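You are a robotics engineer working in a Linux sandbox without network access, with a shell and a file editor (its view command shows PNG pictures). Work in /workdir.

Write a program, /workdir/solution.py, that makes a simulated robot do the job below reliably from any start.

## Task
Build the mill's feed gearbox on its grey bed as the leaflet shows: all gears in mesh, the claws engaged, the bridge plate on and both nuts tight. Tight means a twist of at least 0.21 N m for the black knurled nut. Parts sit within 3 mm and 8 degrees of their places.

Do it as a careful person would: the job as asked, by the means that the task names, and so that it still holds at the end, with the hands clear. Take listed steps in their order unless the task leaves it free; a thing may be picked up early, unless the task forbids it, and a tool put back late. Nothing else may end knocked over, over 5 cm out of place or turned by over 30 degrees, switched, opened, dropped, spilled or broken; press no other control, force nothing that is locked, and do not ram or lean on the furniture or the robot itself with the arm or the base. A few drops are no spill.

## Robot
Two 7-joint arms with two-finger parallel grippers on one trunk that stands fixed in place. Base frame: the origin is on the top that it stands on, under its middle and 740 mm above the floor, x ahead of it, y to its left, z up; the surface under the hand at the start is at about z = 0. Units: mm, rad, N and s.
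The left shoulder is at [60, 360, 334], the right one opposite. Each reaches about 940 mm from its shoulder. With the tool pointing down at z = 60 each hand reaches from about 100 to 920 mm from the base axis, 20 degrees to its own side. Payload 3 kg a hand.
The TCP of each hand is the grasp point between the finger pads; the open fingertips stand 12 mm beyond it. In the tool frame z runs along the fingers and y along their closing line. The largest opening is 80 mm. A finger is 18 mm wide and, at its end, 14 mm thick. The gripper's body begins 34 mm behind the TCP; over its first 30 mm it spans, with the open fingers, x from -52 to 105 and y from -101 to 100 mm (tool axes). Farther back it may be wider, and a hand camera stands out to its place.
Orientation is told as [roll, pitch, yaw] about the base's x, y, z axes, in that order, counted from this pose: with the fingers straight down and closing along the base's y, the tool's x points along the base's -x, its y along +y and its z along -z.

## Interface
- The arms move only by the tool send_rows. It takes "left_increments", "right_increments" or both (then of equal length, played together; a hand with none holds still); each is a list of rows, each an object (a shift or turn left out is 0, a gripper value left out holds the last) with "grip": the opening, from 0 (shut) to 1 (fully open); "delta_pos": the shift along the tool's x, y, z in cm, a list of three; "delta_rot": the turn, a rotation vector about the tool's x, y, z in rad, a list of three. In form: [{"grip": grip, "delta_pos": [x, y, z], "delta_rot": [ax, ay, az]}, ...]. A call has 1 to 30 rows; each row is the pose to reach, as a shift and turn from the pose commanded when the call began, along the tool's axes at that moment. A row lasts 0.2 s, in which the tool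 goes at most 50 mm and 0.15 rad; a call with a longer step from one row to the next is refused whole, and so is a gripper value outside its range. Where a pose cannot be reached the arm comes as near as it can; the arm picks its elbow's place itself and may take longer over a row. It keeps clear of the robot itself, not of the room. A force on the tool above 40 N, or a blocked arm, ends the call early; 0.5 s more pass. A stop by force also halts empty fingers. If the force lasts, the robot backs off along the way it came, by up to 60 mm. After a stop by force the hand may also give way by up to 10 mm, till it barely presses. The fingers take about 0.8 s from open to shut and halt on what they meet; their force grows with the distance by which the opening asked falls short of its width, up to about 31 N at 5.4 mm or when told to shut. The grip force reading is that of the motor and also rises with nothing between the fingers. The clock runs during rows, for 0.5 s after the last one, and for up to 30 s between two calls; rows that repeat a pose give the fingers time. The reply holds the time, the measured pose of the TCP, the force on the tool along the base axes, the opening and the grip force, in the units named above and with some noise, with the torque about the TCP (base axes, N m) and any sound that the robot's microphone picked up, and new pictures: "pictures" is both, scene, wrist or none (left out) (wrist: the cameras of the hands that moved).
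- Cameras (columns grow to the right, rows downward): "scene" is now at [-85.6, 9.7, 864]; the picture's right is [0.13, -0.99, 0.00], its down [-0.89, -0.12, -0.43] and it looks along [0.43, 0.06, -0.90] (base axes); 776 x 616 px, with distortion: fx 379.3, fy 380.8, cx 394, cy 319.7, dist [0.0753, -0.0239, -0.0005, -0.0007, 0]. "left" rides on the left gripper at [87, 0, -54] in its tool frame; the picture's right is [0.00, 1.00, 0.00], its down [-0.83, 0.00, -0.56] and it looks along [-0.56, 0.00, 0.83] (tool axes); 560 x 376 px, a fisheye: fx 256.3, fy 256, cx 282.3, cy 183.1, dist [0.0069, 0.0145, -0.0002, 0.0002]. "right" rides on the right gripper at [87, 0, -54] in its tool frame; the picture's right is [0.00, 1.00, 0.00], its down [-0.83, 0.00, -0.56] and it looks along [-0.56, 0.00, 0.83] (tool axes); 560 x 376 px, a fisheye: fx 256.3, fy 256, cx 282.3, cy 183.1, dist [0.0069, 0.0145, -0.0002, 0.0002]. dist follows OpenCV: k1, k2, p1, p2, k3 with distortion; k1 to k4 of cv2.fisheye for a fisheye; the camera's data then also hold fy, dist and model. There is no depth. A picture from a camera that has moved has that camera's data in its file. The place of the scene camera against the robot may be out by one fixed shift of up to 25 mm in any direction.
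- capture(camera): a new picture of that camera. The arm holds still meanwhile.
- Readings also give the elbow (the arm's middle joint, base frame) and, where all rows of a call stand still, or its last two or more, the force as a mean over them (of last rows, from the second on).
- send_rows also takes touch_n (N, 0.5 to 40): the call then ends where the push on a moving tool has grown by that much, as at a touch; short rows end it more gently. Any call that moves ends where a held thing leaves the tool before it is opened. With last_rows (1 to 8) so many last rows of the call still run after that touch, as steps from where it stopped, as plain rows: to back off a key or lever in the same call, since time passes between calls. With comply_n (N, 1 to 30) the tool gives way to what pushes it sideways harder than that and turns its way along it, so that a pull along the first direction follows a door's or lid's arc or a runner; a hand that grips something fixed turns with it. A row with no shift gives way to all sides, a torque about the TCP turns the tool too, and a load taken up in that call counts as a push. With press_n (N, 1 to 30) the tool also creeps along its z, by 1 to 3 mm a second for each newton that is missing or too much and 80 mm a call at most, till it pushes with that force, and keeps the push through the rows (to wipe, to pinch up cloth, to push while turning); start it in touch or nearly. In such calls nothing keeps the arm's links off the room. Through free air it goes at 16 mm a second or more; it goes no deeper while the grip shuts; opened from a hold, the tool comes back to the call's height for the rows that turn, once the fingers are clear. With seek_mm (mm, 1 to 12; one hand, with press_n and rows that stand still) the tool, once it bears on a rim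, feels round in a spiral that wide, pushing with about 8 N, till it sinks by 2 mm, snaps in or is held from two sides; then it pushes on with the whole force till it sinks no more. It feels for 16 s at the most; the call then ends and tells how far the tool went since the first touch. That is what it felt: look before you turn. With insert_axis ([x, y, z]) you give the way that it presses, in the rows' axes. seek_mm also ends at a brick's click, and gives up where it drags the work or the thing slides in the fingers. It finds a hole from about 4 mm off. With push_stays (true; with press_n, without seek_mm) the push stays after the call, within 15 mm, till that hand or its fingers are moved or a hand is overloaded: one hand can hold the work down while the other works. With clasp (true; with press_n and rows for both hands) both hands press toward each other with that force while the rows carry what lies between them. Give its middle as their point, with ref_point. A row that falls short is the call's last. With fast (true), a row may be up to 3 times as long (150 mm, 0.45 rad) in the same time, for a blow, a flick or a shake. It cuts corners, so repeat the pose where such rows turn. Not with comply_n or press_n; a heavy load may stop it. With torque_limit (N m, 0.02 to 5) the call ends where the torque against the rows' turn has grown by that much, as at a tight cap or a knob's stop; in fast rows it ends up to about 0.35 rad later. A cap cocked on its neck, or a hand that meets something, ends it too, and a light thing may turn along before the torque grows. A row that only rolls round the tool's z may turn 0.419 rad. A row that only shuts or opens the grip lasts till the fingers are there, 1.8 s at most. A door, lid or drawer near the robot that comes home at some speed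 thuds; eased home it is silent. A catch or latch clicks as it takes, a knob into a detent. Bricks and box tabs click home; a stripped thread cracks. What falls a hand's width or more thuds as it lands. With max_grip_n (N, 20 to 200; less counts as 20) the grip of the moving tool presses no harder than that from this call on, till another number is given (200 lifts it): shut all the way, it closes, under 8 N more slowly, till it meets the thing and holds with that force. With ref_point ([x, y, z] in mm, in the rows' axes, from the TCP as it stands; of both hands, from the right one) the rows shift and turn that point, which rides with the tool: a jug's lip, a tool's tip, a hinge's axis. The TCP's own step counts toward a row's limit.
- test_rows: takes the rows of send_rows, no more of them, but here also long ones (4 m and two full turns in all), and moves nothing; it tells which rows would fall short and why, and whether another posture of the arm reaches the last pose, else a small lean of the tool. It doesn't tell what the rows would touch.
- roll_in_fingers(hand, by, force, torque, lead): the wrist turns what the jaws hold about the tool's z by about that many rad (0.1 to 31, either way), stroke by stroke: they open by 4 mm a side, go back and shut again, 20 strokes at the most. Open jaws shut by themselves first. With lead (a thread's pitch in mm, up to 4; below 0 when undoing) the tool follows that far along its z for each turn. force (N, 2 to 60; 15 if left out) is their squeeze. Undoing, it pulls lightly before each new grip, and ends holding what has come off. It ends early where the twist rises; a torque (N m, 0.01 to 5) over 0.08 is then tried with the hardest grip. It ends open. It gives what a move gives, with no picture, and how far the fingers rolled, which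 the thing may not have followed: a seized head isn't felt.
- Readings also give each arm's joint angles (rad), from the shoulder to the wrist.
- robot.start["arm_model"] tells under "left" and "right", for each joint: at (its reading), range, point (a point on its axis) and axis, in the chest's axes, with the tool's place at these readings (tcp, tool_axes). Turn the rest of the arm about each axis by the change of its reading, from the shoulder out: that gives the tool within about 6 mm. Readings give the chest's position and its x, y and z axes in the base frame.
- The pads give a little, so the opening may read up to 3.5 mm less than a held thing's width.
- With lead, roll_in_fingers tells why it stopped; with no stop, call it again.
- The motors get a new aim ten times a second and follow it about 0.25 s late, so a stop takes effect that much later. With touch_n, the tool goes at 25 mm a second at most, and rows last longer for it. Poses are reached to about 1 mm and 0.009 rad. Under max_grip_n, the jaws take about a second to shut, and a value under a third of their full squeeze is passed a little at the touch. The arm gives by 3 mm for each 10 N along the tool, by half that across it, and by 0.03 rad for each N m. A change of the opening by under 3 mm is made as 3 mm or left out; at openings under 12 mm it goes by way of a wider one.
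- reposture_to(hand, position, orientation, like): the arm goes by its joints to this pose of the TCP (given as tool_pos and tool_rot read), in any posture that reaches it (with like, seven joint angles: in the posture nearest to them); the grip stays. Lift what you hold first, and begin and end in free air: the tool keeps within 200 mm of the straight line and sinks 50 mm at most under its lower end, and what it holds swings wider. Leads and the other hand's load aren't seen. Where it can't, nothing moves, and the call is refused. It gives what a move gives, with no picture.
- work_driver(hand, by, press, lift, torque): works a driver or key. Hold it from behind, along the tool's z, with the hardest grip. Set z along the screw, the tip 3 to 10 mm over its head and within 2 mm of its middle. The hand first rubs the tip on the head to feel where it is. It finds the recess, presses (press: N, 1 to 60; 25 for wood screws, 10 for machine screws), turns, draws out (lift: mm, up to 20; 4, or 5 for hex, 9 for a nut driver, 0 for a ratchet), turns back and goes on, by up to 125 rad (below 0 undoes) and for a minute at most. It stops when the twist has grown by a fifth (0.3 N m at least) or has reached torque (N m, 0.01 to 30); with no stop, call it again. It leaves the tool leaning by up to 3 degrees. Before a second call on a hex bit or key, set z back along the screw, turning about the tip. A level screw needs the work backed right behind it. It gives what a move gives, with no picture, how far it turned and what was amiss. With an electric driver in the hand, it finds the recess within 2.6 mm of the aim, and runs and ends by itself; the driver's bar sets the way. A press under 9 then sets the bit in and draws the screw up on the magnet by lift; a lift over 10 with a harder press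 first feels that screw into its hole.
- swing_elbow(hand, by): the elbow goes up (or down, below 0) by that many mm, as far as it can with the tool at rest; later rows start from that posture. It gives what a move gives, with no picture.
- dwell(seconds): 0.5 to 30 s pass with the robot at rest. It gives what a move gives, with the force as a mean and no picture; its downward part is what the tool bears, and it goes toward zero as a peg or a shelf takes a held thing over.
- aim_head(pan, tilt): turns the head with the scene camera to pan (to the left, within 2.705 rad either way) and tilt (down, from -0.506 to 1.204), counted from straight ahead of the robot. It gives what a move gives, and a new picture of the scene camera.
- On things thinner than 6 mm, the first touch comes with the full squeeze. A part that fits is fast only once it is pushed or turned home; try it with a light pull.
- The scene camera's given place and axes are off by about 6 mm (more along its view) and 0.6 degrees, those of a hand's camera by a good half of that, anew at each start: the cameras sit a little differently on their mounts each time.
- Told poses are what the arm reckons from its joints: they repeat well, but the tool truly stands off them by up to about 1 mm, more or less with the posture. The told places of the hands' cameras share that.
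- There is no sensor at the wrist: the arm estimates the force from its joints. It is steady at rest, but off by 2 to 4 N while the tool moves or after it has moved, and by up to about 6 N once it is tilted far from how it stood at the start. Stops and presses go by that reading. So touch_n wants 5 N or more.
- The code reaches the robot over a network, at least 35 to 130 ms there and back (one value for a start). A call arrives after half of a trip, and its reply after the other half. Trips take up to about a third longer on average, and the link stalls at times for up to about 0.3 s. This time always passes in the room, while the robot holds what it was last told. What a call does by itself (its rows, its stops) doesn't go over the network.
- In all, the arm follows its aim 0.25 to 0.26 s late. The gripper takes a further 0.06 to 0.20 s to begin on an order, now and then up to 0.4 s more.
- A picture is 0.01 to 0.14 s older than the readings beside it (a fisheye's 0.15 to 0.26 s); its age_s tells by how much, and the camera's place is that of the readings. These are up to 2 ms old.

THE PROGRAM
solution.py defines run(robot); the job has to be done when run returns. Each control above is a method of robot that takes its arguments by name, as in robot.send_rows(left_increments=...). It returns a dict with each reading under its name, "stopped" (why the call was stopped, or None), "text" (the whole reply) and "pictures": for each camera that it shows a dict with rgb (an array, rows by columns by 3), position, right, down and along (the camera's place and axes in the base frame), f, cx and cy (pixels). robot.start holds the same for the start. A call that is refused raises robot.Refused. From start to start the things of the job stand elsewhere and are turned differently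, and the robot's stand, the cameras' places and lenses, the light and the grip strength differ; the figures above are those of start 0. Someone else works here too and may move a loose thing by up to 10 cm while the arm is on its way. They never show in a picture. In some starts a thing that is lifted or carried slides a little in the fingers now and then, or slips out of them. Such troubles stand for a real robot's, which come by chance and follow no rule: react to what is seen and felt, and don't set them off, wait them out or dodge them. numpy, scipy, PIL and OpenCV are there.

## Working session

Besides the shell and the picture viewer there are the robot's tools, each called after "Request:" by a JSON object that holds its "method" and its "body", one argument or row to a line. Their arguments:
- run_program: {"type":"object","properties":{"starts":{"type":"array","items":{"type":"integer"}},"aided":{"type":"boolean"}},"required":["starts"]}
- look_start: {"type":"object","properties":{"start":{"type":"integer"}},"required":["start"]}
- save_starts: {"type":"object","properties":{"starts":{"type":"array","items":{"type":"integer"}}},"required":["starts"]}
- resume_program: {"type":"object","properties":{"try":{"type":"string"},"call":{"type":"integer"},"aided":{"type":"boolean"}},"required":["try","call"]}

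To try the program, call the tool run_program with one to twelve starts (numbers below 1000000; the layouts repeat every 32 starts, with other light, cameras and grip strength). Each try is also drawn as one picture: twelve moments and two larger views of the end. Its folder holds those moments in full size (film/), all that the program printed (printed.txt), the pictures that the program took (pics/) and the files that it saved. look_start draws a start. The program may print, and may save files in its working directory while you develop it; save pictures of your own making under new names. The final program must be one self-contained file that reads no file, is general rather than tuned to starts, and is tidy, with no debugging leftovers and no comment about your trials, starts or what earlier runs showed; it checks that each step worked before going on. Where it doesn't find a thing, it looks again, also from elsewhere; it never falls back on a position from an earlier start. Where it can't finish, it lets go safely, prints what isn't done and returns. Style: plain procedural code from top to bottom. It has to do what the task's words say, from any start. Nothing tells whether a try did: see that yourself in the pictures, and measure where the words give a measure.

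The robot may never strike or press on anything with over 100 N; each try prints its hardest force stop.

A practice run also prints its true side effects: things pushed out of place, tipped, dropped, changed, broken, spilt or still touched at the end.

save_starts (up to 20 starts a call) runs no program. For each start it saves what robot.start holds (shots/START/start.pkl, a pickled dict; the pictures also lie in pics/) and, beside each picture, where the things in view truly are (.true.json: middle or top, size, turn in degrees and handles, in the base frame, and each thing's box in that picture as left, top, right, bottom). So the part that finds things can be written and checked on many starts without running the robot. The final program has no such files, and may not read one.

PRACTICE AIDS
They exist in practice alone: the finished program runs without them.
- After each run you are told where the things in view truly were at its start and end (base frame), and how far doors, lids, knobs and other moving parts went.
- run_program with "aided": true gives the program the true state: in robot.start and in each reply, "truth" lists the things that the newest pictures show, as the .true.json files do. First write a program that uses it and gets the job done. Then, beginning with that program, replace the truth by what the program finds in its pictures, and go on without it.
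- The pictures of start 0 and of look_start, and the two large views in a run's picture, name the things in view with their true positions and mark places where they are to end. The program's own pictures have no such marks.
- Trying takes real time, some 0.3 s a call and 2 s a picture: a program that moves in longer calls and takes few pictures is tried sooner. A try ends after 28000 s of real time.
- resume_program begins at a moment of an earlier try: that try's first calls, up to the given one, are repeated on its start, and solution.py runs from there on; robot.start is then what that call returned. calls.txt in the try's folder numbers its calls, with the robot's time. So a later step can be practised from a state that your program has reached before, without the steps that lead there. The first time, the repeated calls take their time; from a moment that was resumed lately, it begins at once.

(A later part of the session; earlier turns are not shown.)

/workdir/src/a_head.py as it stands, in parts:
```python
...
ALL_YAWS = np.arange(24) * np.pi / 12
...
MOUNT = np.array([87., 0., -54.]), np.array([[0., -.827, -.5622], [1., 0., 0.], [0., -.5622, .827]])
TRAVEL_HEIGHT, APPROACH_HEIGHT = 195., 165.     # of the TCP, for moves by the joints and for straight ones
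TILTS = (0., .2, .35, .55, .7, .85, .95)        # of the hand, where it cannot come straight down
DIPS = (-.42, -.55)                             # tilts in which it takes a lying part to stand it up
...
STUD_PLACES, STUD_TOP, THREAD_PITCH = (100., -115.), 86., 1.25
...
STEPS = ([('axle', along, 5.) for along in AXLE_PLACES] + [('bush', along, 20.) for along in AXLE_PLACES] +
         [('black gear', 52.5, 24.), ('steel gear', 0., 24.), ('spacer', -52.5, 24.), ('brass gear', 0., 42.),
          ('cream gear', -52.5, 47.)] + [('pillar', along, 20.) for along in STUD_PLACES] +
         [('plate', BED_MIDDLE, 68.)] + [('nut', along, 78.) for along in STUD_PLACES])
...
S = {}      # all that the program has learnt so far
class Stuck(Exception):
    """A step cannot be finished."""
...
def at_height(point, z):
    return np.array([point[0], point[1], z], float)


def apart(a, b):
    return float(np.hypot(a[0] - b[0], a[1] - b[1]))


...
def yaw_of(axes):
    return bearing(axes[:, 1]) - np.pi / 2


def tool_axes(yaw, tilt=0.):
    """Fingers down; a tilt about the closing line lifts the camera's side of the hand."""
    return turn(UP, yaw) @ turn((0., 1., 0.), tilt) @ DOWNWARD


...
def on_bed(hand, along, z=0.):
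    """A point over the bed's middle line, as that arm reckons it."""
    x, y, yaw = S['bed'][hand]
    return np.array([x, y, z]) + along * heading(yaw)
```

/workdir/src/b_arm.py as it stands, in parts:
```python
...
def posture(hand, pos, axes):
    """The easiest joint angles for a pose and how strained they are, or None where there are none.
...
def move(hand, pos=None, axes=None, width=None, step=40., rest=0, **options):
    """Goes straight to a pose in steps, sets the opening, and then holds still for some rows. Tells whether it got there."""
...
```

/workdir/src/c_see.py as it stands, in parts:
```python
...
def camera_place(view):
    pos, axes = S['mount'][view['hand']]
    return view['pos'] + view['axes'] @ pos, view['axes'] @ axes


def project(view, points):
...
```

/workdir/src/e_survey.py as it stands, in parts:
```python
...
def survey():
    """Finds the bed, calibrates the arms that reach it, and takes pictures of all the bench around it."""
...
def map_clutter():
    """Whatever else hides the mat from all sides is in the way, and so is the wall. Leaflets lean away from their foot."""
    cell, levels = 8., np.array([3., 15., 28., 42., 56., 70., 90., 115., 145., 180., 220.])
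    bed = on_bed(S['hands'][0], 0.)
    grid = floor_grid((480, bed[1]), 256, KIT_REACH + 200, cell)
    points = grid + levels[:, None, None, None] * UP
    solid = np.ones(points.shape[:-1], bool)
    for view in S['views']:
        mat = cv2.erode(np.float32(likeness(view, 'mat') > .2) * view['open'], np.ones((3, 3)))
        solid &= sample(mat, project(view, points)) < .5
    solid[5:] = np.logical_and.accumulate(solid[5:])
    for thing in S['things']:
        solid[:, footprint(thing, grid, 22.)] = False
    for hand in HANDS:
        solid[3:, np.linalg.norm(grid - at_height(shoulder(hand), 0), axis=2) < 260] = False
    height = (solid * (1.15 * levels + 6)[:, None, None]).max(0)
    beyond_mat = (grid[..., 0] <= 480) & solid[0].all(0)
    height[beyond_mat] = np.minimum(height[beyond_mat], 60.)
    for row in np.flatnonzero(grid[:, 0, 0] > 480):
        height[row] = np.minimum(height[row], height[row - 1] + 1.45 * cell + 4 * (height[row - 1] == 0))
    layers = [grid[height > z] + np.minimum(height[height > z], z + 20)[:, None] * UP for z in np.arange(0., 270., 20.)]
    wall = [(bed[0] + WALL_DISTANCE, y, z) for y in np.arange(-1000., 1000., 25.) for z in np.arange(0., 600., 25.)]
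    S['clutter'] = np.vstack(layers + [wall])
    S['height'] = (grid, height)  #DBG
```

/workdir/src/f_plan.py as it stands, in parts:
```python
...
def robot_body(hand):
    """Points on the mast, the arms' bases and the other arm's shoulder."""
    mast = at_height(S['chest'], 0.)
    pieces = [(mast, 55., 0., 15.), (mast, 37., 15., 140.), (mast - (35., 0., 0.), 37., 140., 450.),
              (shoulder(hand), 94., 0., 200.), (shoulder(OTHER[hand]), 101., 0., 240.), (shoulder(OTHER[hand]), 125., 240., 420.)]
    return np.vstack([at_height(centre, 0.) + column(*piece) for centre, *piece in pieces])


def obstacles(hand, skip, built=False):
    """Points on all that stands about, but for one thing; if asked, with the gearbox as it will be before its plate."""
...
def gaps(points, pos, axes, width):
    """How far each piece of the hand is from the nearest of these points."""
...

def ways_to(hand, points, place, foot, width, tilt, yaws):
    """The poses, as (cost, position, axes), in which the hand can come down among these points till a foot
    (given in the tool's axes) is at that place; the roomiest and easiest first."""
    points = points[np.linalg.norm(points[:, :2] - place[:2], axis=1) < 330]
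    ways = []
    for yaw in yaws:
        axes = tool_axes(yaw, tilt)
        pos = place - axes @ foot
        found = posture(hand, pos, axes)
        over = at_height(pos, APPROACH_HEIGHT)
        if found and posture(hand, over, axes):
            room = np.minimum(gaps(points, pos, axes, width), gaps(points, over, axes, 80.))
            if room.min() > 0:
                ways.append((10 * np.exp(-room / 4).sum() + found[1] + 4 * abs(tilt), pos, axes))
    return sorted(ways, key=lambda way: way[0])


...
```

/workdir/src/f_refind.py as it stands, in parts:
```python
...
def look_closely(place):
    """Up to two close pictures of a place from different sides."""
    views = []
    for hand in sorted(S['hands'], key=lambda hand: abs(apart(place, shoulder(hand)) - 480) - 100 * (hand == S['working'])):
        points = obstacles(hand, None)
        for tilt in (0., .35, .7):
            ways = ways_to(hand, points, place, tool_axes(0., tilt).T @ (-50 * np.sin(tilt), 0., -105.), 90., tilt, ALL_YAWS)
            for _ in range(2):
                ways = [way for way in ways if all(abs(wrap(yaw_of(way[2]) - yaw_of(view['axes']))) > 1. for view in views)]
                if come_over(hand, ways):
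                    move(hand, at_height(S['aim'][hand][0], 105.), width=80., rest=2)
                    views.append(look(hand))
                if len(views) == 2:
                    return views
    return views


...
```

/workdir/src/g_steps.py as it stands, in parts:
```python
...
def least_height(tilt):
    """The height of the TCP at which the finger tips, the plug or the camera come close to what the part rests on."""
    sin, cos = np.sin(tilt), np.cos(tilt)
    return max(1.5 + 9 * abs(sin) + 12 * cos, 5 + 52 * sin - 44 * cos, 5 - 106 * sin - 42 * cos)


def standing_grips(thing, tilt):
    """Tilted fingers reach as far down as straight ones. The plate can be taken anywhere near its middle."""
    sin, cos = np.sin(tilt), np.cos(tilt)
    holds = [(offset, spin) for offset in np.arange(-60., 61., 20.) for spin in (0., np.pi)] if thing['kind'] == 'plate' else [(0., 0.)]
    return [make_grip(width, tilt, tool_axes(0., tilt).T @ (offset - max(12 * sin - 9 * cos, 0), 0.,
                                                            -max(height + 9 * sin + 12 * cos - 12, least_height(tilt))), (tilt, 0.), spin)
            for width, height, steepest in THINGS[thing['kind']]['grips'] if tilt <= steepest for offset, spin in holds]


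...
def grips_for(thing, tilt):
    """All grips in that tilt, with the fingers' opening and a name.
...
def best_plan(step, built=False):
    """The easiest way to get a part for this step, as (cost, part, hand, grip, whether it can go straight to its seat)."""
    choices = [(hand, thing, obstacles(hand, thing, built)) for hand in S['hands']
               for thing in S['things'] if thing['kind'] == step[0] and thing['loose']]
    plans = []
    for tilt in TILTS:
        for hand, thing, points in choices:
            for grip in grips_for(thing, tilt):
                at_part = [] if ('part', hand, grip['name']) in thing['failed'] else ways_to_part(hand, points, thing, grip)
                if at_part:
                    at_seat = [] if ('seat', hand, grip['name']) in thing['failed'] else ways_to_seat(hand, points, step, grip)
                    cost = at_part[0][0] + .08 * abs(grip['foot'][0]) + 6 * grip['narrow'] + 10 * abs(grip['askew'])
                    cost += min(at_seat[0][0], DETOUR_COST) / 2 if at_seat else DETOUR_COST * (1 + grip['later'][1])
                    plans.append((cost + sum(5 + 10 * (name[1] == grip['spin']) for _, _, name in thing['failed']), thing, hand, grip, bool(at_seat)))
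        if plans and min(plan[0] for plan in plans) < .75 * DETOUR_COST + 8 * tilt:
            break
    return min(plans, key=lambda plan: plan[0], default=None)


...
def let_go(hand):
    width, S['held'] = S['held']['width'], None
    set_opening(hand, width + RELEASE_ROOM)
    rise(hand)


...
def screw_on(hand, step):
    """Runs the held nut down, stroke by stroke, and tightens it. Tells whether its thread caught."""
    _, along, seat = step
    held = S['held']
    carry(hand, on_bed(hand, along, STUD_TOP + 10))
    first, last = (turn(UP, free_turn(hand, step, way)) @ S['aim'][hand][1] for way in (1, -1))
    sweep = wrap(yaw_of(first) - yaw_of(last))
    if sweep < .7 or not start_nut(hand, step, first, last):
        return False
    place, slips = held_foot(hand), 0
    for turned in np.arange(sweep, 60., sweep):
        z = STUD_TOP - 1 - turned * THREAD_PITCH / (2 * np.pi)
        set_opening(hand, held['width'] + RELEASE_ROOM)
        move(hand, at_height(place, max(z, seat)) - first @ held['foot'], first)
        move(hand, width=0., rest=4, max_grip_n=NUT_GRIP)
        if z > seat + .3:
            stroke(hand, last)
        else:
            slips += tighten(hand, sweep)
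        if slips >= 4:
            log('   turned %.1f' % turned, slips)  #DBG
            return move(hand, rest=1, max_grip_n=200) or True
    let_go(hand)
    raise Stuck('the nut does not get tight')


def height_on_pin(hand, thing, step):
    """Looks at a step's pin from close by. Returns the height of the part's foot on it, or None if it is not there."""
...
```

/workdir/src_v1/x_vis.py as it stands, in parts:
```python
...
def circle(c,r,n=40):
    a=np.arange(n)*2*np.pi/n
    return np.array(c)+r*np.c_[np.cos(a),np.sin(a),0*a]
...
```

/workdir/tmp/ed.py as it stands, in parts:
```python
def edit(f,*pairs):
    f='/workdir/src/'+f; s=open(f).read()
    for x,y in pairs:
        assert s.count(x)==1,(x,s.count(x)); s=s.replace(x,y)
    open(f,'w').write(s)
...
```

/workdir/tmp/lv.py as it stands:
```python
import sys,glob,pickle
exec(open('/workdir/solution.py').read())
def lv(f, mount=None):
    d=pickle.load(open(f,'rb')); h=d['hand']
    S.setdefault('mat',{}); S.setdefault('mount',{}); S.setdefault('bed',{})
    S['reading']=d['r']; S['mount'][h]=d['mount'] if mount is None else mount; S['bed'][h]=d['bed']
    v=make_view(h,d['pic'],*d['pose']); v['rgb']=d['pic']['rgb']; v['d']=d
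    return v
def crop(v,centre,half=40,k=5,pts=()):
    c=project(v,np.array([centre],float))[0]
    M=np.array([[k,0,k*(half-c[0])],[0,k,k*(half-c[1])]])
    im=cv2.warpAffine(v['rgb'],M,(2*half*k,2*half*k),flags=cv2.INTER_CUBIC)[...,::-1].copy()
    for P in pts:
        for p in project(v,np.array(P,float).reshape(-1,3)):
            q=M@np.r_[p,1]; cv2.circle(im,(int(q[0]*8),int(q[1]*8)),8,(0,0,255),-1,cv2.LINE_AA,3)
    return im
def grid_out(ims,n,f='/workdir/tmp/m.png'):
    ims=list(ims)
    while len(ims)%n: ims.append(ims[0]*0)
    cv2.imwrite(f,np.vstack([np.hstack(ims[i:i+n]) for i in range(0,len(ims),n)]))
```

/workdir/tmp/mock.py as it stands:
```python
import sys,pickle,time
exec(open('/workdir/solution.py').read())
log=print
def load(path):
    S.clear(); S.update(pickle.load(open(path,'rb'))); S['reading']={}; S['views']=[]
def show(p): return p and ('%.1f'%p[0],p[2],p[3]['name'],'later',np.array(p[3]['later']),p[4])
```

```bash
cd /workdir && cat > tmp/t.py <<'E'
exec(open('/workdir/tmp/lv.py').read())
fs=sorted(glob.glob('/workdir/runs/040_start104/v*_low_nut.pkl'))[-2:]+sorted(glob.glob('/workdir/runs/040_start104/v*_close_nut.pkl'))[:2]
ims=[]
for f in fs:
    v=lv(f); im=v['rgb'][...,::-1].copy()
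    print(f[-20:],v['pos'],'%.2f'%yaw_of(v['axes']),camera_place(v)[0])
    for p in project(v,np.array([(95,9,17),(71,25,106),(71,-25,106),(37,25,106),(37,-25,106)],float)): cv2.circle(im,np.int32(p),3,(0,0,255),-1)
    ims.append(im)
grid_out(ims,2)
E
python3 tmp/t.py
```

```text
104/v059_low_nut.pkl [141.9 -92.6  61.4] -0.26 [ 62.32 -69.86 109.11]
104/v061_low_nut.pkl [95.7  9.3 62.1] 0.79 [ 50.88 -32.19 139.25]
4/v062_close_nut.pkl [ 96.2   9.  104.9] -3.41 [176.56 -14.99 156.37]
4/v063_close_nut.pkl [ 96.1   9.4 105. ] 0.52 [ 22.5  -30.25 156.88]
```

View /workdir/tmp/m.png

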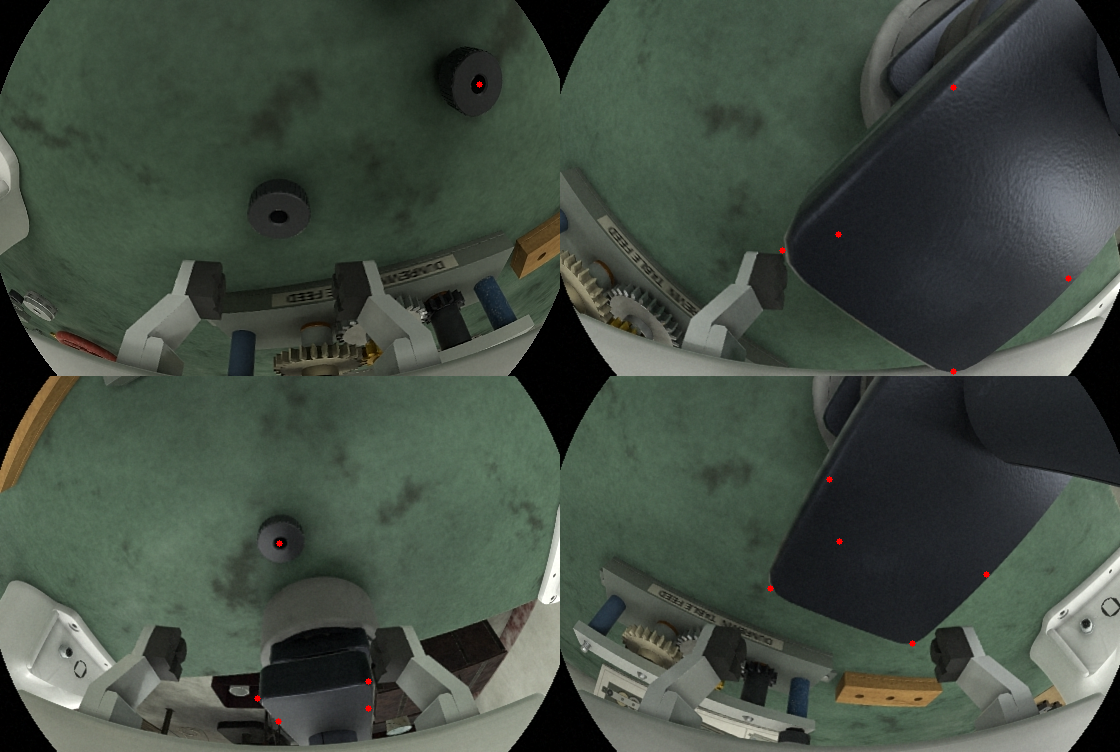

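```bash
cd /workdir && cat > tmp/e1.py <<'E'
exec(open('/workdir/tmp/ed.py').read())
edit('f_plan.py',("(mast, 37., 15., 140.), (mast - (35., 0., 0.), 37., 140., 450.),","(mast, 37., 15., 140.), (mast + (40., 0., 0.), 35., 56., 106.), (mast - (35., 0., 0.), 37., 140., 450.),"),
 ('"""Points on the mast, the arms\' bases','"""Points on the mast with its bracket, the arms\' bases'),
 ("def ways_to(hand, points,", '''def sees(points, place, pos, axes):
    """Whether the hand's camera has a free line to that place past the tall ones among these points."""
    line = np.linspace(place, pos + axes @ MOUNT[0], 20)
    return KDTree(points[points[:, 2] > STUD_TOP + 14]).query(line)[0].min() > 12


def ways_to(hand, points,"""'''.replace('"""','"""',2)[:-3]))
edit('f_refind.py',("""            for _ in range(2):
                ways = [way""","""            ways = [way for way in ways if sees(points, place, *way[1:])]
            for _ in range(2):
                ways = [way"""))
edit('e_survey.py',("beyond_mat = (grid[..., 0] <= 480) & solid[0].all(0)","beyond_mat = (grid[..., 0] <= 480) & (np.convolve(solid[0].all(0), np.ones(11), 'same') > 0)"))
edit('a_head.py',("TILTS = (0., .2, .35, .55, .7, .85, .95)        #","TILTS = (0., .2, .35, -.35, .55, .7, .85, .95)  #"))
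edit('g_steps.py',("""    sin, cos = np.sin(tilt), np.cos(tilt)
    holds = [(offset""","""    sin, cos = abs(np.sin(tilt)), np.cos(tilt)
    holds = [(offset"""),("if tilt <= steepest for","if abs(tilt) <= steepest for"),("+ 8 * tilt:","+ 8 * abs(tilt):"),
 ("""            return move(hand, rest=1, max_grip_n=200) or True
    let_go(hand)
    raise Stuck('the nut does not get tight')""","""            break
    move(hand, rest=1, max_grip_n=200)
    if slips < 4:
        let_go(hand)
        raise Stuck('the nut does not get tight')
    return True"""))
E
python3 tmp/e1.py; grep -n "def sees" -A8 src/f_plan.py; python3 build.py dbg
cat > tmp/seq.py <<'E'
exec(open('/workdir/tmp/mock.py').read())
import glob,re,collections
L=collections.defaultdict(list)
for f in sorted(glob.glob('/workdir/runs/*/survey.state')):
    m=re.search(r'runs/(\d+)_start(\d+)',f); L[int(m[2])%32].append(f)
for k in ([int(a) for a in sys.argv[1:]] or sorted(L)):
    load(L[k][-1]); S['held']=None; out=[]; t0=time.time()
    for step in STEPS:
        p=best_plan(step)
        if p is None:
            th=[t for t in S['things'] if t['kind']==step[0] and t['loose']][0]
            out.append('NONE %s %s'%(step[0],th['place'][:2].round()))
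        else:
            th=p[1]
            if p[0]>16 or not p[4]: out.append('%s %s %.0f %s t%.2f%s'%(step[0][:6],th['place'][:2].round(),p[0],p[2][0],p[3]['tilt'],'' if p[4] else ' detour'))
        th.update(place=on_bed(S['hands'][0],step[1],step[2]),yaw=S['bed'][S['hands'][0]][2],loose=False)
    print('L%d'%k,'%.0fs'%(time.time()-t0),'; '.join(out),flush=True)
E
python3 tmp/seq.py
```

```text
38:def sees(points, place, pos, axes):
39-    """Whether the hand's camera has a free line to that place past the tall ones among these points."""
40-    line = np.linspace(place, pos + axes @ MOUNT[0], 20)
41-    return KDTree(points[points[:, 2] > STUD_TOP + 14]).query(line)[0].min() > 12
42-
43-
44-def ways_to(hand, points, place, foot, width, tilt, yaws):
45-    """The poses, as (cost, position, axes), in which the hand can come down among these points till a foot
46-    (given in the tool's axes) is at that place; the roomiest and easiest first."""
1695 lines
L0 4s spacer [242. -95.] 21 l t0.20
L1 4s brass  [ 118. -222.] 16 r t0.85
L2 5s steel  [  46. -198.] 25 l t-0.35 detour
L3 4s 
L4 5s NONE plate [340. -57.]
L5 6s steel  [ 168. -222.] 25 l t-0.35 detour; brass  [ 196. -340.] 30 r t0.85 detour; pillar [142. 196.] 18 r t0.35; NONE plate [340. -50.]
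L6 4s 
L7 5s steel  [ 236. -311.] 24 r t0.55 detour
L8 4s nut [96.  9.] 32 r t0.95 detour
L9 4s 
L10 4s 
L11 4s 
L12 4s bush [120. 477.] 16 l t0.85; NONE spacer [184. 289.]; NONE pillar [216. 377.]
L13 4s steel  [ 208. -397.] 25 r t0.85 detour
L14 4s 
L15 4s bush [136. 255.] 19 l t0.85
L16 4s steel  [ 176. -230.] 24 l t-0.35 detour
L17 4s steel  [ 160. -465.] 29 r t0.85 detour; NONE plate [ 354. -167.]Traceback (most recent call last):
  File "/workdir/tmp/seq.py", line 9, in <module>
    p=best_plan(step)
  File "<string>", line 1243, in best_plan
  File "<string>", line 772, in obstacles
  File "<string>", line 218, in cloud
  File "<string>", line 190, in axes_of
KeyError: 'lean'
```

```bash
cd /workdir && cat > tmp/why2.py <<'E'
exec(open('/workdir/tmp/mock.py').read())
def why(path,upto,kind,near):
    load('/workdir/runs/%s/survey.state'%path); S['held']=None
    for step in STEPS[:upto]:
        c=[t for t in S['things'] if t['kind']==step[0] and t['loose'] and apart(t['place'],near)>5]
        if c: c[0].update(place=on_bed(S['hands'][0],step[1],step[2]),yaw=S['bed'][S['hands'][0]][2],loose=False)
    th=[t for t in S['things'] if t['kind']==kind and apart(t['place'],near)<5][0]
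    print(path,upto,kind,th['place'],S['hands'])
    for hand in S['hands']:
        pts=obstacles(hand,th)
        for tilt in TILTS:
            best=[]
            for g in grips_for(th,tilt):
                for yaw in ALL_YAWS:
                    axes=tool_axes(yaw,g['tilt']); pos=th['place']-axes@g['foot']
                    r=np.minimum(gaps(pts,pos,axes,g['opening']),gaps(pts,at_height(pos,165),axes,80.))
                    best.append((round(float(r.min()),1),int(r.argmin()),round(yaw,2),bool(posture(hand,pos,axes)),bool(posture(hand,at_height(pos,165),axes))))
            print(' ',hand,tilt,'reach',max([b for b in best if b[3] and b[4]],default=None),'any',max(best,default=None))
if __name__=='__main__':
    why('040_start104',14,'nut',(96,9))
    why('040_start108',0,'spacer',(184,289)); why('040_start108',8,'spacer',(184,289))
    why('040_start108',0,'pillar',(216,377))
E
python3 tmp/why2.py
```

```text
040_start104 14 nut [96.    9.38  0.  ] ['left', 'right']
  left 0.0 reach (-8.7, 5, np.float64(0.26), True, True) any (-8.7, 5, np.float64(0.26), True, True)
  left 0.2 reach (-8.6, 5, np.float64(6.02), True, True) any (-8.6, 5, np.float64(6.02), True, True)
  left 0.35 reach (-8.5, 5, np.float64(0.79), True, True) any (-8.5, 5, np.float64(0.79), True, True)
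  left -0.35 reach (-8.9, 4, np.float64(3.4), True, True) any (-8.9, 4, np.float64(3.4), True, True)
  left 0.55 reach (-6.8, 5, np.float64(5.5), True, True) any (-6.8, 5, np.float64(5.5), True, True)
  left 0.7 reach (-5.7, 5, np.float64(5.5), True, True) any (-5.7, 5, np.float64(5.5), True, True)
  left 0.85 reach (0.2, 5, np.float64(0.79), True, True) any (0.2, 5, np.float64(0.79), True, True)
  left 0.95 reach (6.1, 6, np.float64(0.79), True, True) any (6.1, 6, np.float64(0.79), True, True)
  right 0.0 reach (-8.7, 5, np.float64(0.26), True, True) any (-8.7, 5, np.float64(0.26), True, True)
  right 0.2 reach (-8.6, 5, np.float64(6.02), True, True) any (-8.6, 5, np.float64(6.02), True, True)
  right 0.35 reach (-8.5, 5, np.float64(0.79), True, True) any (-8.5, 5, np.float64(0.79), True, True)
  right -0.35 reach (-8.9, 4, np.float64(3.4), True, True) any (-8.9, 4, np.float64(3.4), True, True)
  right 0.55 reach (-6.8, 5, np.float64(5.5), True, True) any (-6.8, 5, np.float64(5.5), True, True)
  right 0.7 reach (-5.7, 5, np.float64(5.5), True, True) any (-5.7, 5, np.float64(5.5), True, True)
  right 0.85 reach (0.2, 5, np.float64(0.79), True, True) any (0.2, 5, np.float64(0.79), True, True)
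  right 0.95 reach (6.1, 6, np.float64(0.79), True, True) any (6.1, 6, np.float64(0.79), True, True)
040_start108 0 spacer [184.   289.15   0.  ] ['left', 'right']
  left 0.0 reach None any (-9.9, 6, np.float64(5.76), False, False)
  left 0.2 reach None any (-5.0, 5, np.float64(5.5), False, False)
  left 0.35 reach None any (-5.0, 5, np.float64(5.5), False, False)
  left -0.35 reach None any (4.7, 3, np.float64(2.88), False, False)
  left 0.55 reach None any (-2.0, 5, np.float64(4.97), False, False)
  left 0.7 reach (6.2, 4, np.float64(4.97), True, True) any (6.2, 4, np.float64(4.97), True, True)
  left 0.85 reach (-1.5, 4, np.float64(5.5), True, True) any (-1.5, 4, np.float64(5.5), True, True)
  left 0.95 reach (-0.7, 3, np.float64(4.71), True, True) any (-0.7, 3, np.float64(4.71), True, True)
  right 0.0 reach (-22.2, 6, np.float64(5.76), True, True) any (-22.2, 6, np.float64(5.76), True, True)
  right 0.2 reach (-16.0, 6, np.float64(5.76), True, True) any (-16.0, 6, np.float64(5.76), True, True)
  right 0.35 reach (-5.4, 3, np.float64(5.76), True, True) any (-5.4, 3, np.float64(5.76), True, True)
  right -0.35 reach (-8.9, 4, np.float64(2.62), True, True) any (-8.9, 4, np.float64(2.62), True, True)
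  right 0.55 reach (-5.4, 3, np.float64(5.76), True, True) any (-5.4, 3, np.float64(5.76), True, True)
  right 0.7 reach (-5.2, 5, np.float64(4.97), True, True) any (-5.2, 5, np.float64(4.97), True, True)
  right 0.85 reach (-5.0, 5, np.float64(5.5), True, True) any (-5.0, 5, np.float64(5.5), True, True)
  right 0.95 reach (-6.6, 4, np.float64(5.76), True, True) any (-6.1, 3, np.float64(4.71), False, False)
040_start108 8 spacer [184.   289.15   0.  ] ['left', 'right']
  left 0.0 reach None any (-9.9, 6, np.float64(5.76), False, False)
  left 0.2 reach None any (-5.2, 3, np.float64(5.76), False, False)
  left 0.35 reach None any (-5.4, 3, np.float64(5.76), False, False)
  left -0.35 reach None any (-8.1, 5, np.float64(2.88), False, False)
  left 0.55 reach None any (-6.6, 4, np.float64(0.26), False, False)
  left 0.7 reach (-11.0, 4, np.float64(0.0), True, True) any (-11.0, 4, np.float64(0.0), True, True)
  left 0.85 reach (-14.1, 2, np.float64(0.0), True, True) any (-14.1, 2, np.float64(0.0), True, True)
  left 0.95 reach (-17.9, 3, np.float64(0.26), True, True) any (-17.9, 3, np.float64(0.26), True, True)
  right 0.0 reach (-22.2, 6, np.float64(5.76), True, True) any (-22.2, 6, np.float64(5.76), True, True)
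  right 0.2 reach (-16.0, 6, np.float64(5.76), True, True) any (-16.0, 6, np.float64(5.76), True, True)
  right 0.35 reach (-5.4, 3, np.float64(5.76), True, True) any (-5.4, 3, np.float64(5.76), True, True)
  right -0.35 reach (-8.9, 5, np.float64(2.62), True, True) any (-8.9, 5, np.float64(2.62), True, True)
  right 0.55 reach (-9.7, 3, np.float64(5.76), True, True) any (-9.7, 3, np.float64(5.76), True, True)
  right 0.7 reach (-11.0, 4, np.float64(0.0), True, True) any (-11.0, 4, np.float64(0.0), True, True)
  right 0.85 reach (-14.1, 2, np.float64(0.0), True, True) any (-14.1, 2, np.float64(0.0), True, True)
  right 0.95 reach (-17.9, 3, np.float64(0.26), True, True) any (-17.9, 3, np.float64(0.26), True, True)
040_start108 0 pillar [216.   377.15   0.  ] ['left', 'right']
  left 0.0 reach None any (1.3, 6, np.float64(3.4), False, False)
  left 0.2 reach None any (-7.2, 4, np.float64(0.26), False, False)
  left 0.35 reach None any (-6.0, 2, np.float64(0.52), False, False)
  left -0.35 reach None any (-2.0, 5, np.float64(3.14), False, False)
  left 0.55 reach (-6.0, 2, np.float64(0.52), True, True) any (-6.0, 2, np.float64(0.52), True, True)
  left 0.7 reach (-4.8, 3, np.float64(1.05), True, True) any (-4.8, 3, np.float64(1.05), True, True)
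  left 0.85 reach (-7.1, 3, np.float64(0.52), True, True) any (-7.1, 3, np.float64(0.52), True, True)
  left 0.95 reach (-6.9, 3, np.float64(0.79), True, True) any (-6.9, 3, np.float64(0.79), True, True)
  right 0.0 reach (-20.4, 6, np.float64(3.67), True, True) any (-20.4, 6, np.float64(3.67), True, True)
  right 0.2 reach (-8.5, 5, np.float64(0.26), True, True) any (-8.5, 5, np.float64(0.26), True, True)
  right 0.35 reach (-8.5, 5, np.float64(0.26), True, True) any (-6.0, 2, np.float64(0.52), False, False)
  right -0.35 reach (-2.0, 5, np.float64(3.14), True, True) any (-2.0, 5, np.float64(3.14), True, True)
  right 0.55 reach (-8.2, 2, np.float64(6.02), True, True) any (-6.0, 2, np.float64(0.52), False, False)
  right 0.7 reach (-9.9, 2, np.float64(6.02), True, True) any (-4.8, 3, np.float64(1.05), False, False)
  right 0.85 reach (-9.9, 2, np.float64(6.02), True, True) any (-7.1, 3, np.float64(0.52), False, False)
  right 0.95 reach (-9.9, 2, np.float64(6.02), True, True) any (-6.9, 3, np.float64(0.79), False, False)
```

```bash
cd /workdir && grep -hE -A4 "^\('(pillar|nut|bush|spacer|brass gear|black gear|steel gear|cream gear)'.*\[ *([0-9]{1,2}|1[01][0-9])\.[0-9]* +-?[0-9]{1,2}\.[0-9]* +0\. *\]" runs/03[2-9]*/log.txt runs/040*/log.txt | cut -c1-190 | head -50; for d in 034_start72 035_start76; do echo $d; tail -n 3 runs/$d/log.txt | cut -c1-150; cat runs/$d/printed.txt; done
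```

```text
('bush', -52.5, 20.0) right (16.0, 0.0, 0.0, None) [86.   92.34  0.  ] cost 3.0 True t 312.9
   fit bush [85.4  93.24  0.  ] moved [-0.6  0.9  0. ] score 0.97 truth 0.5
   grip bush right width 15.3 [-0.1   0.26  0.3 ]
   held bush [ 0.13 -0.33 -0.1 ] tilt 0 width 0.0
   down [ 0.07  0.41 20.  ] stopped in row 9 ( [0.1, -0.2, -1.0]
--
('cream gear', -52.5, 47.0) right (27.0, 0.0, 0.0, None) [118.    24.34   0.  ] cost 1.6 True t 574.3
   fit cream gear [119.3   24.04   0.  ] moved [ 1.3 -0.3  0. ] score 0.69 truth 1.3
   grip cream gear right width 26.7 [ 0.1  -0.14 -0.3 ]
   held cream gear [0.97 0.06 0.2 ] tilt 0 width 0.0
   down [-0.07 -0.1  54.8 ] stopped in row 22  [-0.9, -0.5, 1.1]
--
('pillar', 100.0, 20.0) left (20.0, 0.0, 0.0, None) [ 90.   -22.56   0.  ] cost 12.8 True t 598.8
   fit pillar [ 89.6  -22.76   0.  ] moved [-0.4 -0.2  0. ] score 0.84 truth 1.0
   grip pillar left width 20.0 [-0.3  -0.04  0.4 ]
   held pillar [ 0.76 -0.4  -0.4 ] tilt 0 width 0.0
   down [ 0.09  0.32 19.9 ] stopped in row 12  [0.5, 2.4, 1.4]
--
('pillar', 100.0, 20.0) right (20.0, 0.0, 0.0, None) [112.    59.97   0.  ] cost 2.6 True t 589.4
   fit pillar [111.1   61.07   0.  ] moved [-0.9  1.1  0. ] score 0.82 truth 0.1
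   grip pillar right width 20.3 [-0.2   0.33  0.1 ]
   held pillar [-0.59  0.35 -0.  ] tilt 0 width 0.0
   down [ 0.35  0.42 19.9 ]  [-0.4, -0.6, 4.9]
--
('bush', -52.5, 20.0) right (0.0, 0.0, 30.0, 0) [86.   92.28  0.  ] lean 0.00 cost 3.0 True t 368.6
   fit bush [85.   93.18  0.  ] moved [-1.   0.9  0. ] 0.00 score 0.97 truth 0.2
      try lean 0.00 yaw 0.00 floor 0 [85.   93.18 23.5 ] filled 0.50 [0.97] [0.85] spread 0.0 => 1.36
      try lean 1.67 yaw 0.79 floor 0 [76.9  88.88 10.26] filled 0.39 [0.69] [0.48] spread 0.0 => 0.87
      try lean 3.14 yaw 0.00 floor 0 [83.3  92.18 23.5 ] filled 0.37 [0.64] [0.39] spread 0.0 => 0.76
--
('cream gear', -52.5, 47.0) right (0.0, 0.0, 83.0, 0) [116.    24.28   0.  ] lean 0.00 cost 1.6 True t 614.2
   fit cream gear [118.8   23.78   0.  ] moved [ 2.8 -0.5  0. ] 0.00 score 0.69 truth 0.8
      try lean 0.00 yaw 0.00 floor 0 [118.9   23.78   9.5 ] filled 0.77 [0.69] [0.44] spread 0.0 => 1.21
      try lean 1.57 yaw 0.26 floor 0 [150.9   33.58  34.5 ] filled 0.64 [0.39] [0.1] spread 0.0 => 0.74
      try lean 3.14 yaw 0.00 floor 0 [118.7   24.08   9.5 ] filled 0.74 [0.62] [0.27] spread 0.0 => 1.00
--
('pillar', 100.0, 20.0) right (0.0, 0.0, 0.0, 34.0, 0) [112.    91.38   0.  ] lean 0.00 cost 2.4 True t 610.3
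   fit pillar [110.6   91.98   0.  ] moved [-1.4  0.6  0. ] 0.00 score 0.83 truth 1.1
      try lean 0.00 yaw 0.00 floor 0 [110.6   91.98  24.  ] filled 0.62 [0.83] [0.55] spread 0.0 => 1.16
      try lean 1.57 yaw 1.57 floor 0 [109.4  103.08  10.  ] filled 0.44 [0.49] [0.19] spread 0.0 => 0.63
   grip right width 20.2 [-0.3  -0.28  0.3 ]
--
('nut', -115.0, 78.0) right (0.35, 0.0, 0.0, 43.0, -7) [96.    9.38  0.  ] lean 0.00 cost 9.1 True t 969.9
   fit nut [92.1   4.48  0.  ] moved [-3.9 -4.9  0. ] 0.00 score 0.26 truth 5.4
      try lean 0.00 yaw 0.00 floor 0 [97.8   3.18  8.5 ] filled 0.34 [0.82 0.21] [ 0.43 -0.08] spread 4.9 => 0.44
      try lean 1.57 yaw 2.88 floor 0 [102.5    0.78  14.6 ] filled 0.34 [0.46 0.21] [ 0.19 -0.09] spread 8.0 => 0.27
      try lean 3.14 yaw 0.00 floor 0 [95.7   2.98  8.5 ] filled 0.35 [0.5 0.2] [ 0.26 -0.13] spread 5.8 => 0.33
--
('black gear', 52.5, 24.0) left (0.0, 0.0, 0.0, 38.0, 0) [116.   -56.82   0.  ] lean 0.00 cost 2.5 True t 343.4
   fit black gear [115.5  -57.12   0.  ] moved [-0.5 -0.3  0. ] 0.00 score 0.69 truth 0.5
034_start72
   TOUCHED 1.8 [0.7  2.05 8.82] stopped in row 8 (left hand): the force on the tool changed by as much as was asked; the commanded pose now lies on th
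   TOUCHED -1.8 [-0.3  -2.25 10.12] stopped in row 8 (left hand): the force on the tool changed by as much as was asked; the commanded pose now lies o
   PICK FAILED [-1.   -1.15 13.32] None 61.0
Stopped: the bush could not be set in. Not done: bush, black gear, steel gear, spacer, brass gear, cream gear, pillar, pillar, plate, nut, nut.
035_start76
      try lean 0.00 yaw 0.00 floor 0 [256.   600.73  38.  ] filled 0.04 [0.29 0.48] [-0.01  0.13] spread 10.3 => -0.05
      try lean 1.57 yaw 0.79 floor 0 [239.1  589.83   5.  ] filled 0.00 [0.22 0.25] [-0.06 -0.05] spread 3.0 => -0.10
   CANDIDATE 3 axle [222.   623.93   0.  ] -0.05 [256.   600.73  38.  ] lean 0.00 yaw 0.00 truly [([260.0, 591.0, 58.0], 1)]
Stopped: the axle was not found again. Not done: axle, axle, axle, bush, bush, bush, black gear, steel gear, spacer, brass gear, cream gear, pillar, pillar, plate, nut, nut.
```

```bash
cd /workdir && for s in 96 100 107 112 113 105; do echo "=== $s"; grep -vE "try lean|way not clear|it sank|  stroke" runs/040_start$s/log.txt | grep -E -B3 -A1 "PICK FAILED|STOP" | grep -vE "^--|SAVE" | sed 's/; the commanded pose.*measured one//; s/  */ /g' | cut -c1-250 | head -24; done
```

```text
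=== 96
('bush', 0.0, 20.0) left (0.55, 0.0, 0.0, 30.0, -23) [ 96. 194.85 0. ] lean 0.00 cost 12.2 True t 274.1
 fit bush [ 95.4 194.75 0. ] moved [-0.6 -0.1 0. ] 0.00 score 0.87 truth 1.4
 TOUCHED 0.0 [ 0.21 -0.44 97.77] False
 PICK FAILED [ 0.21 -0.44 97.77] None 29.5
('bush', 0.0, 20.0) right (0.0, 0.0, 0.0, 30.0, 0) [502. 222.85 0. ] lean 0.00 cost 20.1 True t 297.4
 fit pillar [375.9 175.55 0. ] moved [-0.1 0.7 0. ] 0.00 score 0.73 truth 1.0
 grip left width 20.2 [ 0.1 -0.35 -0.1 ]
 down [-0.47 -0.35 40.9 ] stopped in row 29 [-2.8, -1.5, -0.1]
 STOP send_rows stopped in row 5 (left hand): the force on the tool passed its limit at 41 N (the readings are from after the stop); the commanded pose is now the mea [array([ 144.9, -852.2, 380.1]), array([267.6, 156.9, 61.6])]
 SEEK [267.73 157.05 19.7 ] 701.7 stopped in row 5 (left hand): the force on the tool passed its limit at 41 N (the readings are from after the stop)
=== 100
('steel gear', 0.0, 24.0) right (0.0, 0.0, 0.0, 41.0, 0) [ 324. -282.51 0. ] lean 0.00 cost 7.7 True t 464.7
 fit steel gear [ 324.2 -282.21 0. ] moved [0.2 0.3 0. ] 0.00 score 0.69 truth 0.8
 TOUCHED 0.0 [ -0.24 0.45 128. ] False
 PICK FAILED [ -0.24 0.45 128. ] None 40.5
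('steel gear', 0.0, 24.0) left (0.0, 0.0, 0.0, 41.0, 0) [ 324.2 -282.21 0. ] lean 0.00 cost 22.7 True t 480.3
('cream gear', -52.5, 47.0) right (0.55, 0.0, 0.0, 83.0, -9) [ 80. -180.51 0. ] lean 0.00 cost 24.7 False t 693.1
 fit cream gear [ 77. -181.81 0. ] moved [-3. -1.3 0. ] 0.00 score 0.71 truth 1.0
 grip right width 0.0 [-0.2 0.21 -0.03]
 PICK FAILED [-0.2 0.21 -0.03] None 0.0
 CANDIDATE cream gear [ 77. -181.81 0. ] 0.82 [ 123.7 -245.51 9.5 ] lean 0.00 yaw 0.00 truly [([129.0, -248.0, 9.0], 0)]
 fit pillar [491. 162.29 0. ] moved [-1. 0.8 0. ] 0.00 score 0.82 truth 1.6
 grip right width 20.1 [-0.2 0.31 -0.1 ]
 down [-0.29 -0.08 27.8 ] [-1.2, 0.6, 0.7]
 STOP send_rows stopped in row 4 (right hand): the arm was blocked (arm near the robot's body) [array([ 266.6, -156.6, 67.7]), array([144.8, 853.1, 380.4])]
 SEEK [ 266.39 -157.06 25.8 ] 949.1 stopped in row 4 (right hand): the arm was blocked (arm near the robot's body)
=== 107
('axle', -52.5, 5.0) left (0.55, 0.0, 0.0, 24.0, -34) [234.83 347.44 6. ] lean 0.00 cost 10.9 True t 212.1
 fit axle [232.33 347.04 6. ] moved [-2.5 -0.4 0. ] 0.00 score 0.65 truth 0.7
 TOUCHED 0.0 [ 1.87 0.26 55.17] False
 PICK FAILED [ 1.87 0.26 55.17] None 24.3
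('axle', -52.5, 5.0) left (0.7, 0.0, 0.0, 24.0, -42) [232.33 347.04 6. ] lean 0.00 cost 25.0 True t 229.1
=== 112
('cream gear', -52.5, 47.0) right (0.0, 0.0, 0.0, 83.0, 0) [ 340. -278.24 0. ] lean 0.00 cost 2.5 True t 683.1
 fit cream gear [ 340.3 -279.24 0. ] moved [ 0.3 -1. 0. ] 0.00 score 0.66 truth 1.4
 grip right width 68.5 [ 0.29 -0.89 -0.1 ]
 STOP send_rows stopped in row 1 (right hand): the arm was blocked (arm near the robot's body) [array([ 340.6, -279.6, 47. ]), array([145. , 852.6, 380. ])]
 refused right [ 341.6 -279.9 55. ] [266.95 4.2 195. ] [ 2.57 -0.13 -2.53 2.96 -0.83 0.1 -0.44] [ 0.94 -0.15 0.12 2.65 0.03 0.65 -0.8 ] it found no way there; nothing moved
=== 113
('brass gear', 0.0, 42.0) right (0.0, 0.0, 0.0, 38.0, 0) [ 304. -514.73 0. ] lean 0.00 cost 4.7 True t 541.5
 fit brass gear [ 302.6 -514.13 0. ] moved [-1.4 0.6 0. ] 0.00 score 0.80 truth 0.4
 TOUCHED 0.0 [-0.23 -0.02 41.9 ] False
 PICK FAILED [-0.23 -0.02 41.9 ] None 38.0
('brass gear', 0.0, 42.0) right (0.0, 0.0, 0.0, 58.0, 0) [ 302.6 -514.13 0. ] lean 0.00 cost 19.9 True t 557.7
 fit brass gear [ 303.3 -513.53 0. ] moved [0.7 0.6 0. ] 0.00 score 0.81 truth 0.6
 TOUCHED 0.0 [ 0. -0.57 52.8 ] False
 PICK FAILED [ 0. -0.57 52.8 ] None 58.0
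('brass gear', 0.0, 42.0) right (0.2, 0.0, 0.0, 38.0, -6) [ 303.3 -513.53 0. ] lean 0.00 cost 36.1 True t 575.6
=== 105
('bush', 0.0, 20.0) left (0.55, 0.0, 0.0, 30.0, -23) [110. 211.95 0. ] lean 0.00 cost 63.5 True t 449.8
 fit bush [110.2 210.75 0. ] moved [ 0.2 -1.2 0. ] 0.00 score 0.94 truth 0.3
 grip left width 15.4 [-0.2 0.25 0.37]
 STOP send_rows stopped in row 4 (left hand): the held thing left the tool [array([ 145.2, -852.8, 379.8]), array([109.6, 210.7, 154.4])]
DROPPED bush [109.56 210.23 109.1 ] 473.3 stopped in row 4 (left hand): the held thing left the tool
('bush', -52.5, 20.0) left (-0.42, 3.141592653589793, 0.0, 30.0, -37) [440.69 231.91 12.7 ] lean 1.67 cost 15.1 True t 624.9
 fit bush [440.89 231.21 12.7 ] moved [ 0.2 -0.7 0. ] 0.00 score 0.93 truth 0.3
 grip left width 15.0 [ 0.13 -0.16 0.27]
 STOP send_rows stopped in row 4 (left hand): the held thing left the tool [array([ 144.9, -853. , 380.2]), array([429.5, 271.5, 162.6])]
DROPPED bush [440.34 231.37 158.73] 644.3 stopped in row 4 (left hand): the held thing left the tool
('pillar', -115.0, 20.0) left (0.35, 0.0, 0.0, 34.0, -15) [540. 317.95 0. ] lean 0.00 cost 35.8 True t 994.4
 fit pillar [540.3 319.55 0. ] moved [0.3 1.6 0. ] 0.00 score 0.80 truth 0.9
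 grip left width 20.5 [-0.2 0.35 0.04]
 STOP send_rows stopped in row 4 (left hand): the held thing left the tool [array([ 145.5, -852.8, 380.1]), array([539.8, 319.7, 164.5])]
DROPPED pillar [540.13 319.61 120.1 ] 1015.1 stopped in row 4 (left hand): the held thing left the tool
('plate', -7.5, 68.0) right (0.0, 0.0, 0.0, 44.0, -20) [460. -0.05 0. ] lean 0.00 cost 5.3 True t 1085.0
 plate holes [ 60. 7.5 -45. 107.5 -107.5] [0.14 0.26 0. ]
 grip right width 29.8 [0.61 0.2 0.1 ]
 STOP send_rows stopped in row 4 (right hand): the held thing left the tool [array([454.2, -19. , 132.9]), array([144.7, 852.8, 379.7])]
DROPPED plate [460.01 -0.25 119.3 ] 1111.1 stopped in row 4 (right hand): the held thing left the tool
```

```bash
cd /workdir && cat > tmp/t.py <<'E'
exec(open('/workdir/tmp/mock.py').read())
import glob
for d,pat in (('040_start100','steel'),('040_start113','brass'),('040_start112','cream'),('040_start107','axle'),('040_start96','bush')):
    load('/workdir/runs/%s/survey.state'%d)
    for f in sorted(glob.glob('/workdir/runs/%s/v*_%s.pkl'%(d,pat)))[:8]:
        v=pickle.load(open(f,'rb')); h=v['hand']; r=v['r']
        p=posture(h,*v['pose'])
        print(d[4:],f[-18:],h[0],v['pose'][0].round(),'q',np.array(r[h+'_joint angles']),'want',p and p[0])
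print(S['model']['right']['range'])
E
python3 tmp/t.py; head -c 600 runs/040_start100/calls.txt
```

```text
start100 046_high_steel.pkl r [ 324. -283.  165.] q [ 1.04 -0.82 -1.04  3.04 -0.96  0.88  0.39] want [ 1.28 -1.32 -1.34  2.99 -1.3   1.36  0.6 ]
start100 v047_low_steel.pkl r [ 324. -283.  154.] q [ 1.07 -0.8  -1.1   3.03 -1.02  0.85  0.42] want [ 1.28 -1.26 -1.37  2.99 -1.33  1.29  0.6 ]
start100 048_high_steel.pkl r [ 324. -282.  165.] q [ 0.24 -0.43  0.08  2.97 -0.02  0.8  -0.21] want [ 0.25 -0.43  0.06  2.97 -0.02  0.79 -0.2 ]
start100 v049_low_steel.pkl r [ 323. -282.   63.] q [ 0.18  0.01  0.1   2.97 -0.14  0.36 -0.11] want [ 1.65  0.04 -1.33  2.97 -0.    0.36 -0.2 ]
start113 054_high_brass.pkl r [ 304. -515.  165.] q [-0.02 -0.58 -0.73  3.03 -0.64  0.67 -0.41] want [ 0.24 -0.76 -1.06  2.99 -0.94  0.84 -0.2 ]
start113 v055_low_brass.pkl r [ 304. -515.   73.] q [ 0.67 -0.07 -1.38  3.03 -0.48  0.13 -0.51] want [-2.3   0.13  1.5   3.   -0.78  0.18 -0.3 ]
start113 056_high_brass.pkl r [ 303. -514.  165.] q [ 0.   -0.61 -0.77  3.03 -0.68  0.69  1.46] want [-1.45 -0.89  1.16  2.98  1.05  0.96  0.3 ]
start113 v057_low_brass.pkl r [ 303. -514.   73.] q [ 0.67 -0.07 -1.39  3.03 -0.51  0.14  1.35] want [ 1.16  0.17 -1.46  2.99  0.88  0.21  0.4 ]
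start113 058_high_brass.pkl r [ 303. -514.  165.] q [-0.82 -0.43  0.38  2.97  0.02  0.73 -0.77] want [-0.7  -0.42  0.22  2.97 -0.08  0.73 -0.7 ]
start113 v059_low_brass.pkl r [ 303. -514.   68.] q [-1.05  0.01  0.46  2.95 -0.47  0.35 -0.4 ] want [ 1.05  0.13 -1.5   2.97 -0.02  0.31 -0.7 ]
start112 061_high_cream.pkl r [ 340. -278.  165.] q [ 0.72 -0.53 -0.59  3.04 -0.51  0.62 -0.68] want [-0.47 -0.7   0.99  3.    0.86  0.78 -1.6 ]
start112 v062_low_cream.pkl r [ 341. -278.   72.] q [ 1.52 -0.04 -1.34  3.03 -0.31  0.12 -0.82] want [-1.38  0.13  1.43  2.99 -0.77  0.18 -0.5 ]
start107 v030_high_axle.pkl r [229. 267. 165.] q [ 1.18  0.5   0.14  1.82 -0.1   0.83 -1.25] want [ 1.3   0.5   0.01  1.82 -0.02  0.82 -1.3 ]
start107 /v031_low_axle.pkl r [229. 267. 127.] q [ 1.18  0.57  0.14  1.82 -0.12  0.76 -1.24] want [ 1.3   0.56  0.01  1.83 -0.01  0.75 -1.3 ]
start107 v032_high_axle.pkl l [232. 308. 165.] q [-0.38 -1.15  1.31  3.03  0.72  1.38 -1.15] want [ 1.53 -1.13 -1.21  2.98 -0.97  1.72  0.3 ]
start107 /v033_low_axle.pkl l [232. 308. 127.] q [-0.45 -1.11  1.5   3.03  0.88  1.29 -1.17] want [ 1.57 -0.98 -1.34  3.   -1.06  1.55  0.3 ]
start107 v034_high_axle.pkl l [234. 347. 165.] q [ 0.78 -1.1  -1.27  3.02 -0.7   1.4   1.03] want [-1.03 -0.97  1.11  3.    0.85  1.56 -0.3 ]
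start107 /v035_low_axle.pkl l [234. 347. 127.] q [ 0.85 -0.98 -1.42  3.03 -0.8   1.24  1.  ] want [-1.16 -1.01  1.36  2.99  1.03  1.55 -0.4 ]
start107 v036_high_axle.pkl l [233. 347. 164.] q [-0.7  -0.59  0.99  2.93  0.34  1.33 -0.46] want [ 0.04 -0.37  0.12  2.94 -0.04  1.26 -0.1 ]
start107 /v037_low_axle.pkl l [233. 347. 127.] q [-0.81 -0.44  1.12  2.95  0.33  1.16 -0.39] want [-0.06 -0.23  0.23  2.96 -0.02  1.11 -0.1 ]
start96 v036_high_bush.pkl r [174. 122. 165.] q [ 1.04  0.12  0.3   2.41 -0.07  0.61  1.13] want [ 1.22  0.12  0.12  2.41 -0.03  0.61  1.1 ]
start96 /v037_low_bush.pkl r [174. 123.  92.] q [ 1.06  0.31  0.26  2.41 -0.18  0.44  1.21] want [ 1.31  0.3   0.03  2.41 -0.03  0.43  1.1 ]
start96 v038_high_bush.pkl l [ 96. 195. 165.] q [ 2.06 -1.14 -1.27  3.03 -0.72  1.43  1.03] want [ 0.2  -1.12  1.2   3.    0.91  1.68 -0.4 ]
start96 /v039_low_bush.pkl l [ 96. 195. 144.] q [ 2.11 -1.15 -1.4   3.03 -0.84  1.41  1.06] want [ 0.12 -1.27  1.38  2.99  1.07  1.78 -0.5 ]
start96 v040_high_bush.pkl r [502. 223. 165.] q [ 0.96  0.75 -0.05  1.39  0.04  1.    0.9 ] want [ 0.97  0.75 -0.06  1.39  0.04  1.    0.9 ]
start96 /v041_low_bush.pkl r [502. 223.  92.] q [ 0.96  0.86 -0.04  1.39  0.04  0.89  0.9 ] want [ 0.96  0.86 -0.05  1.39  0.05  0.89  0.9 ]
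start96 v042_high_bush.pkl r [ 99. 193. 165.] q [0.18 0.66 1.19 2.34 0.6  0.4  1.21] want [0.26 0.58 1.13 2.32 0.76 0.45 1.1 ]
start96 /v043_low_bush.pkl r [ 98. 194.  92.] q [0.31 0.83 1.04 2.3  0.56 0.29 1.11] want [0.19 1.   1.09 2.33 0.04 0.23 1.5 ]
[[-2.86234, 2.86234], [-1.72788, 1.72788], [-2.86234, 2.86234], [0.10472, 3.03687], [-2.86234, 2.86234], [-0.57596, 3.12414], [-3.64774, 2.07694]]
1 3.7 s reposture_to
2 5.9 s reposture_to
3 6.9 s send_rows
4 9.3 s reposture_to
5 10.3 s send_rows
6 12.1 s reposture_to
7 13.1 s send_rows
8 14.6 s reposture_to
9 14.7 s test_rows
10 16.2 s send_rows
11 17.2 s send_rows
12 18.0 s send_rows
13 21.2 s reposture_to
14 23.8 s reposture_to
15 24.8 s send_rows
16 26.6 s reposture_to
17 27.6 s send_rows
18 29.2 s reposture_to
19 30.2 s send_rows
20 31.7 s reposture_to
21 31.8 s test_rows
22 32.6 s send_rows
23 33.6 s send_rows
24 35.1 s send_rows
25 38.3 s reposture_to
26 38.4 s test_rows
27 39.5 s send_rows
28 40.5 s send_rows
29 41.3 s send_rows
```

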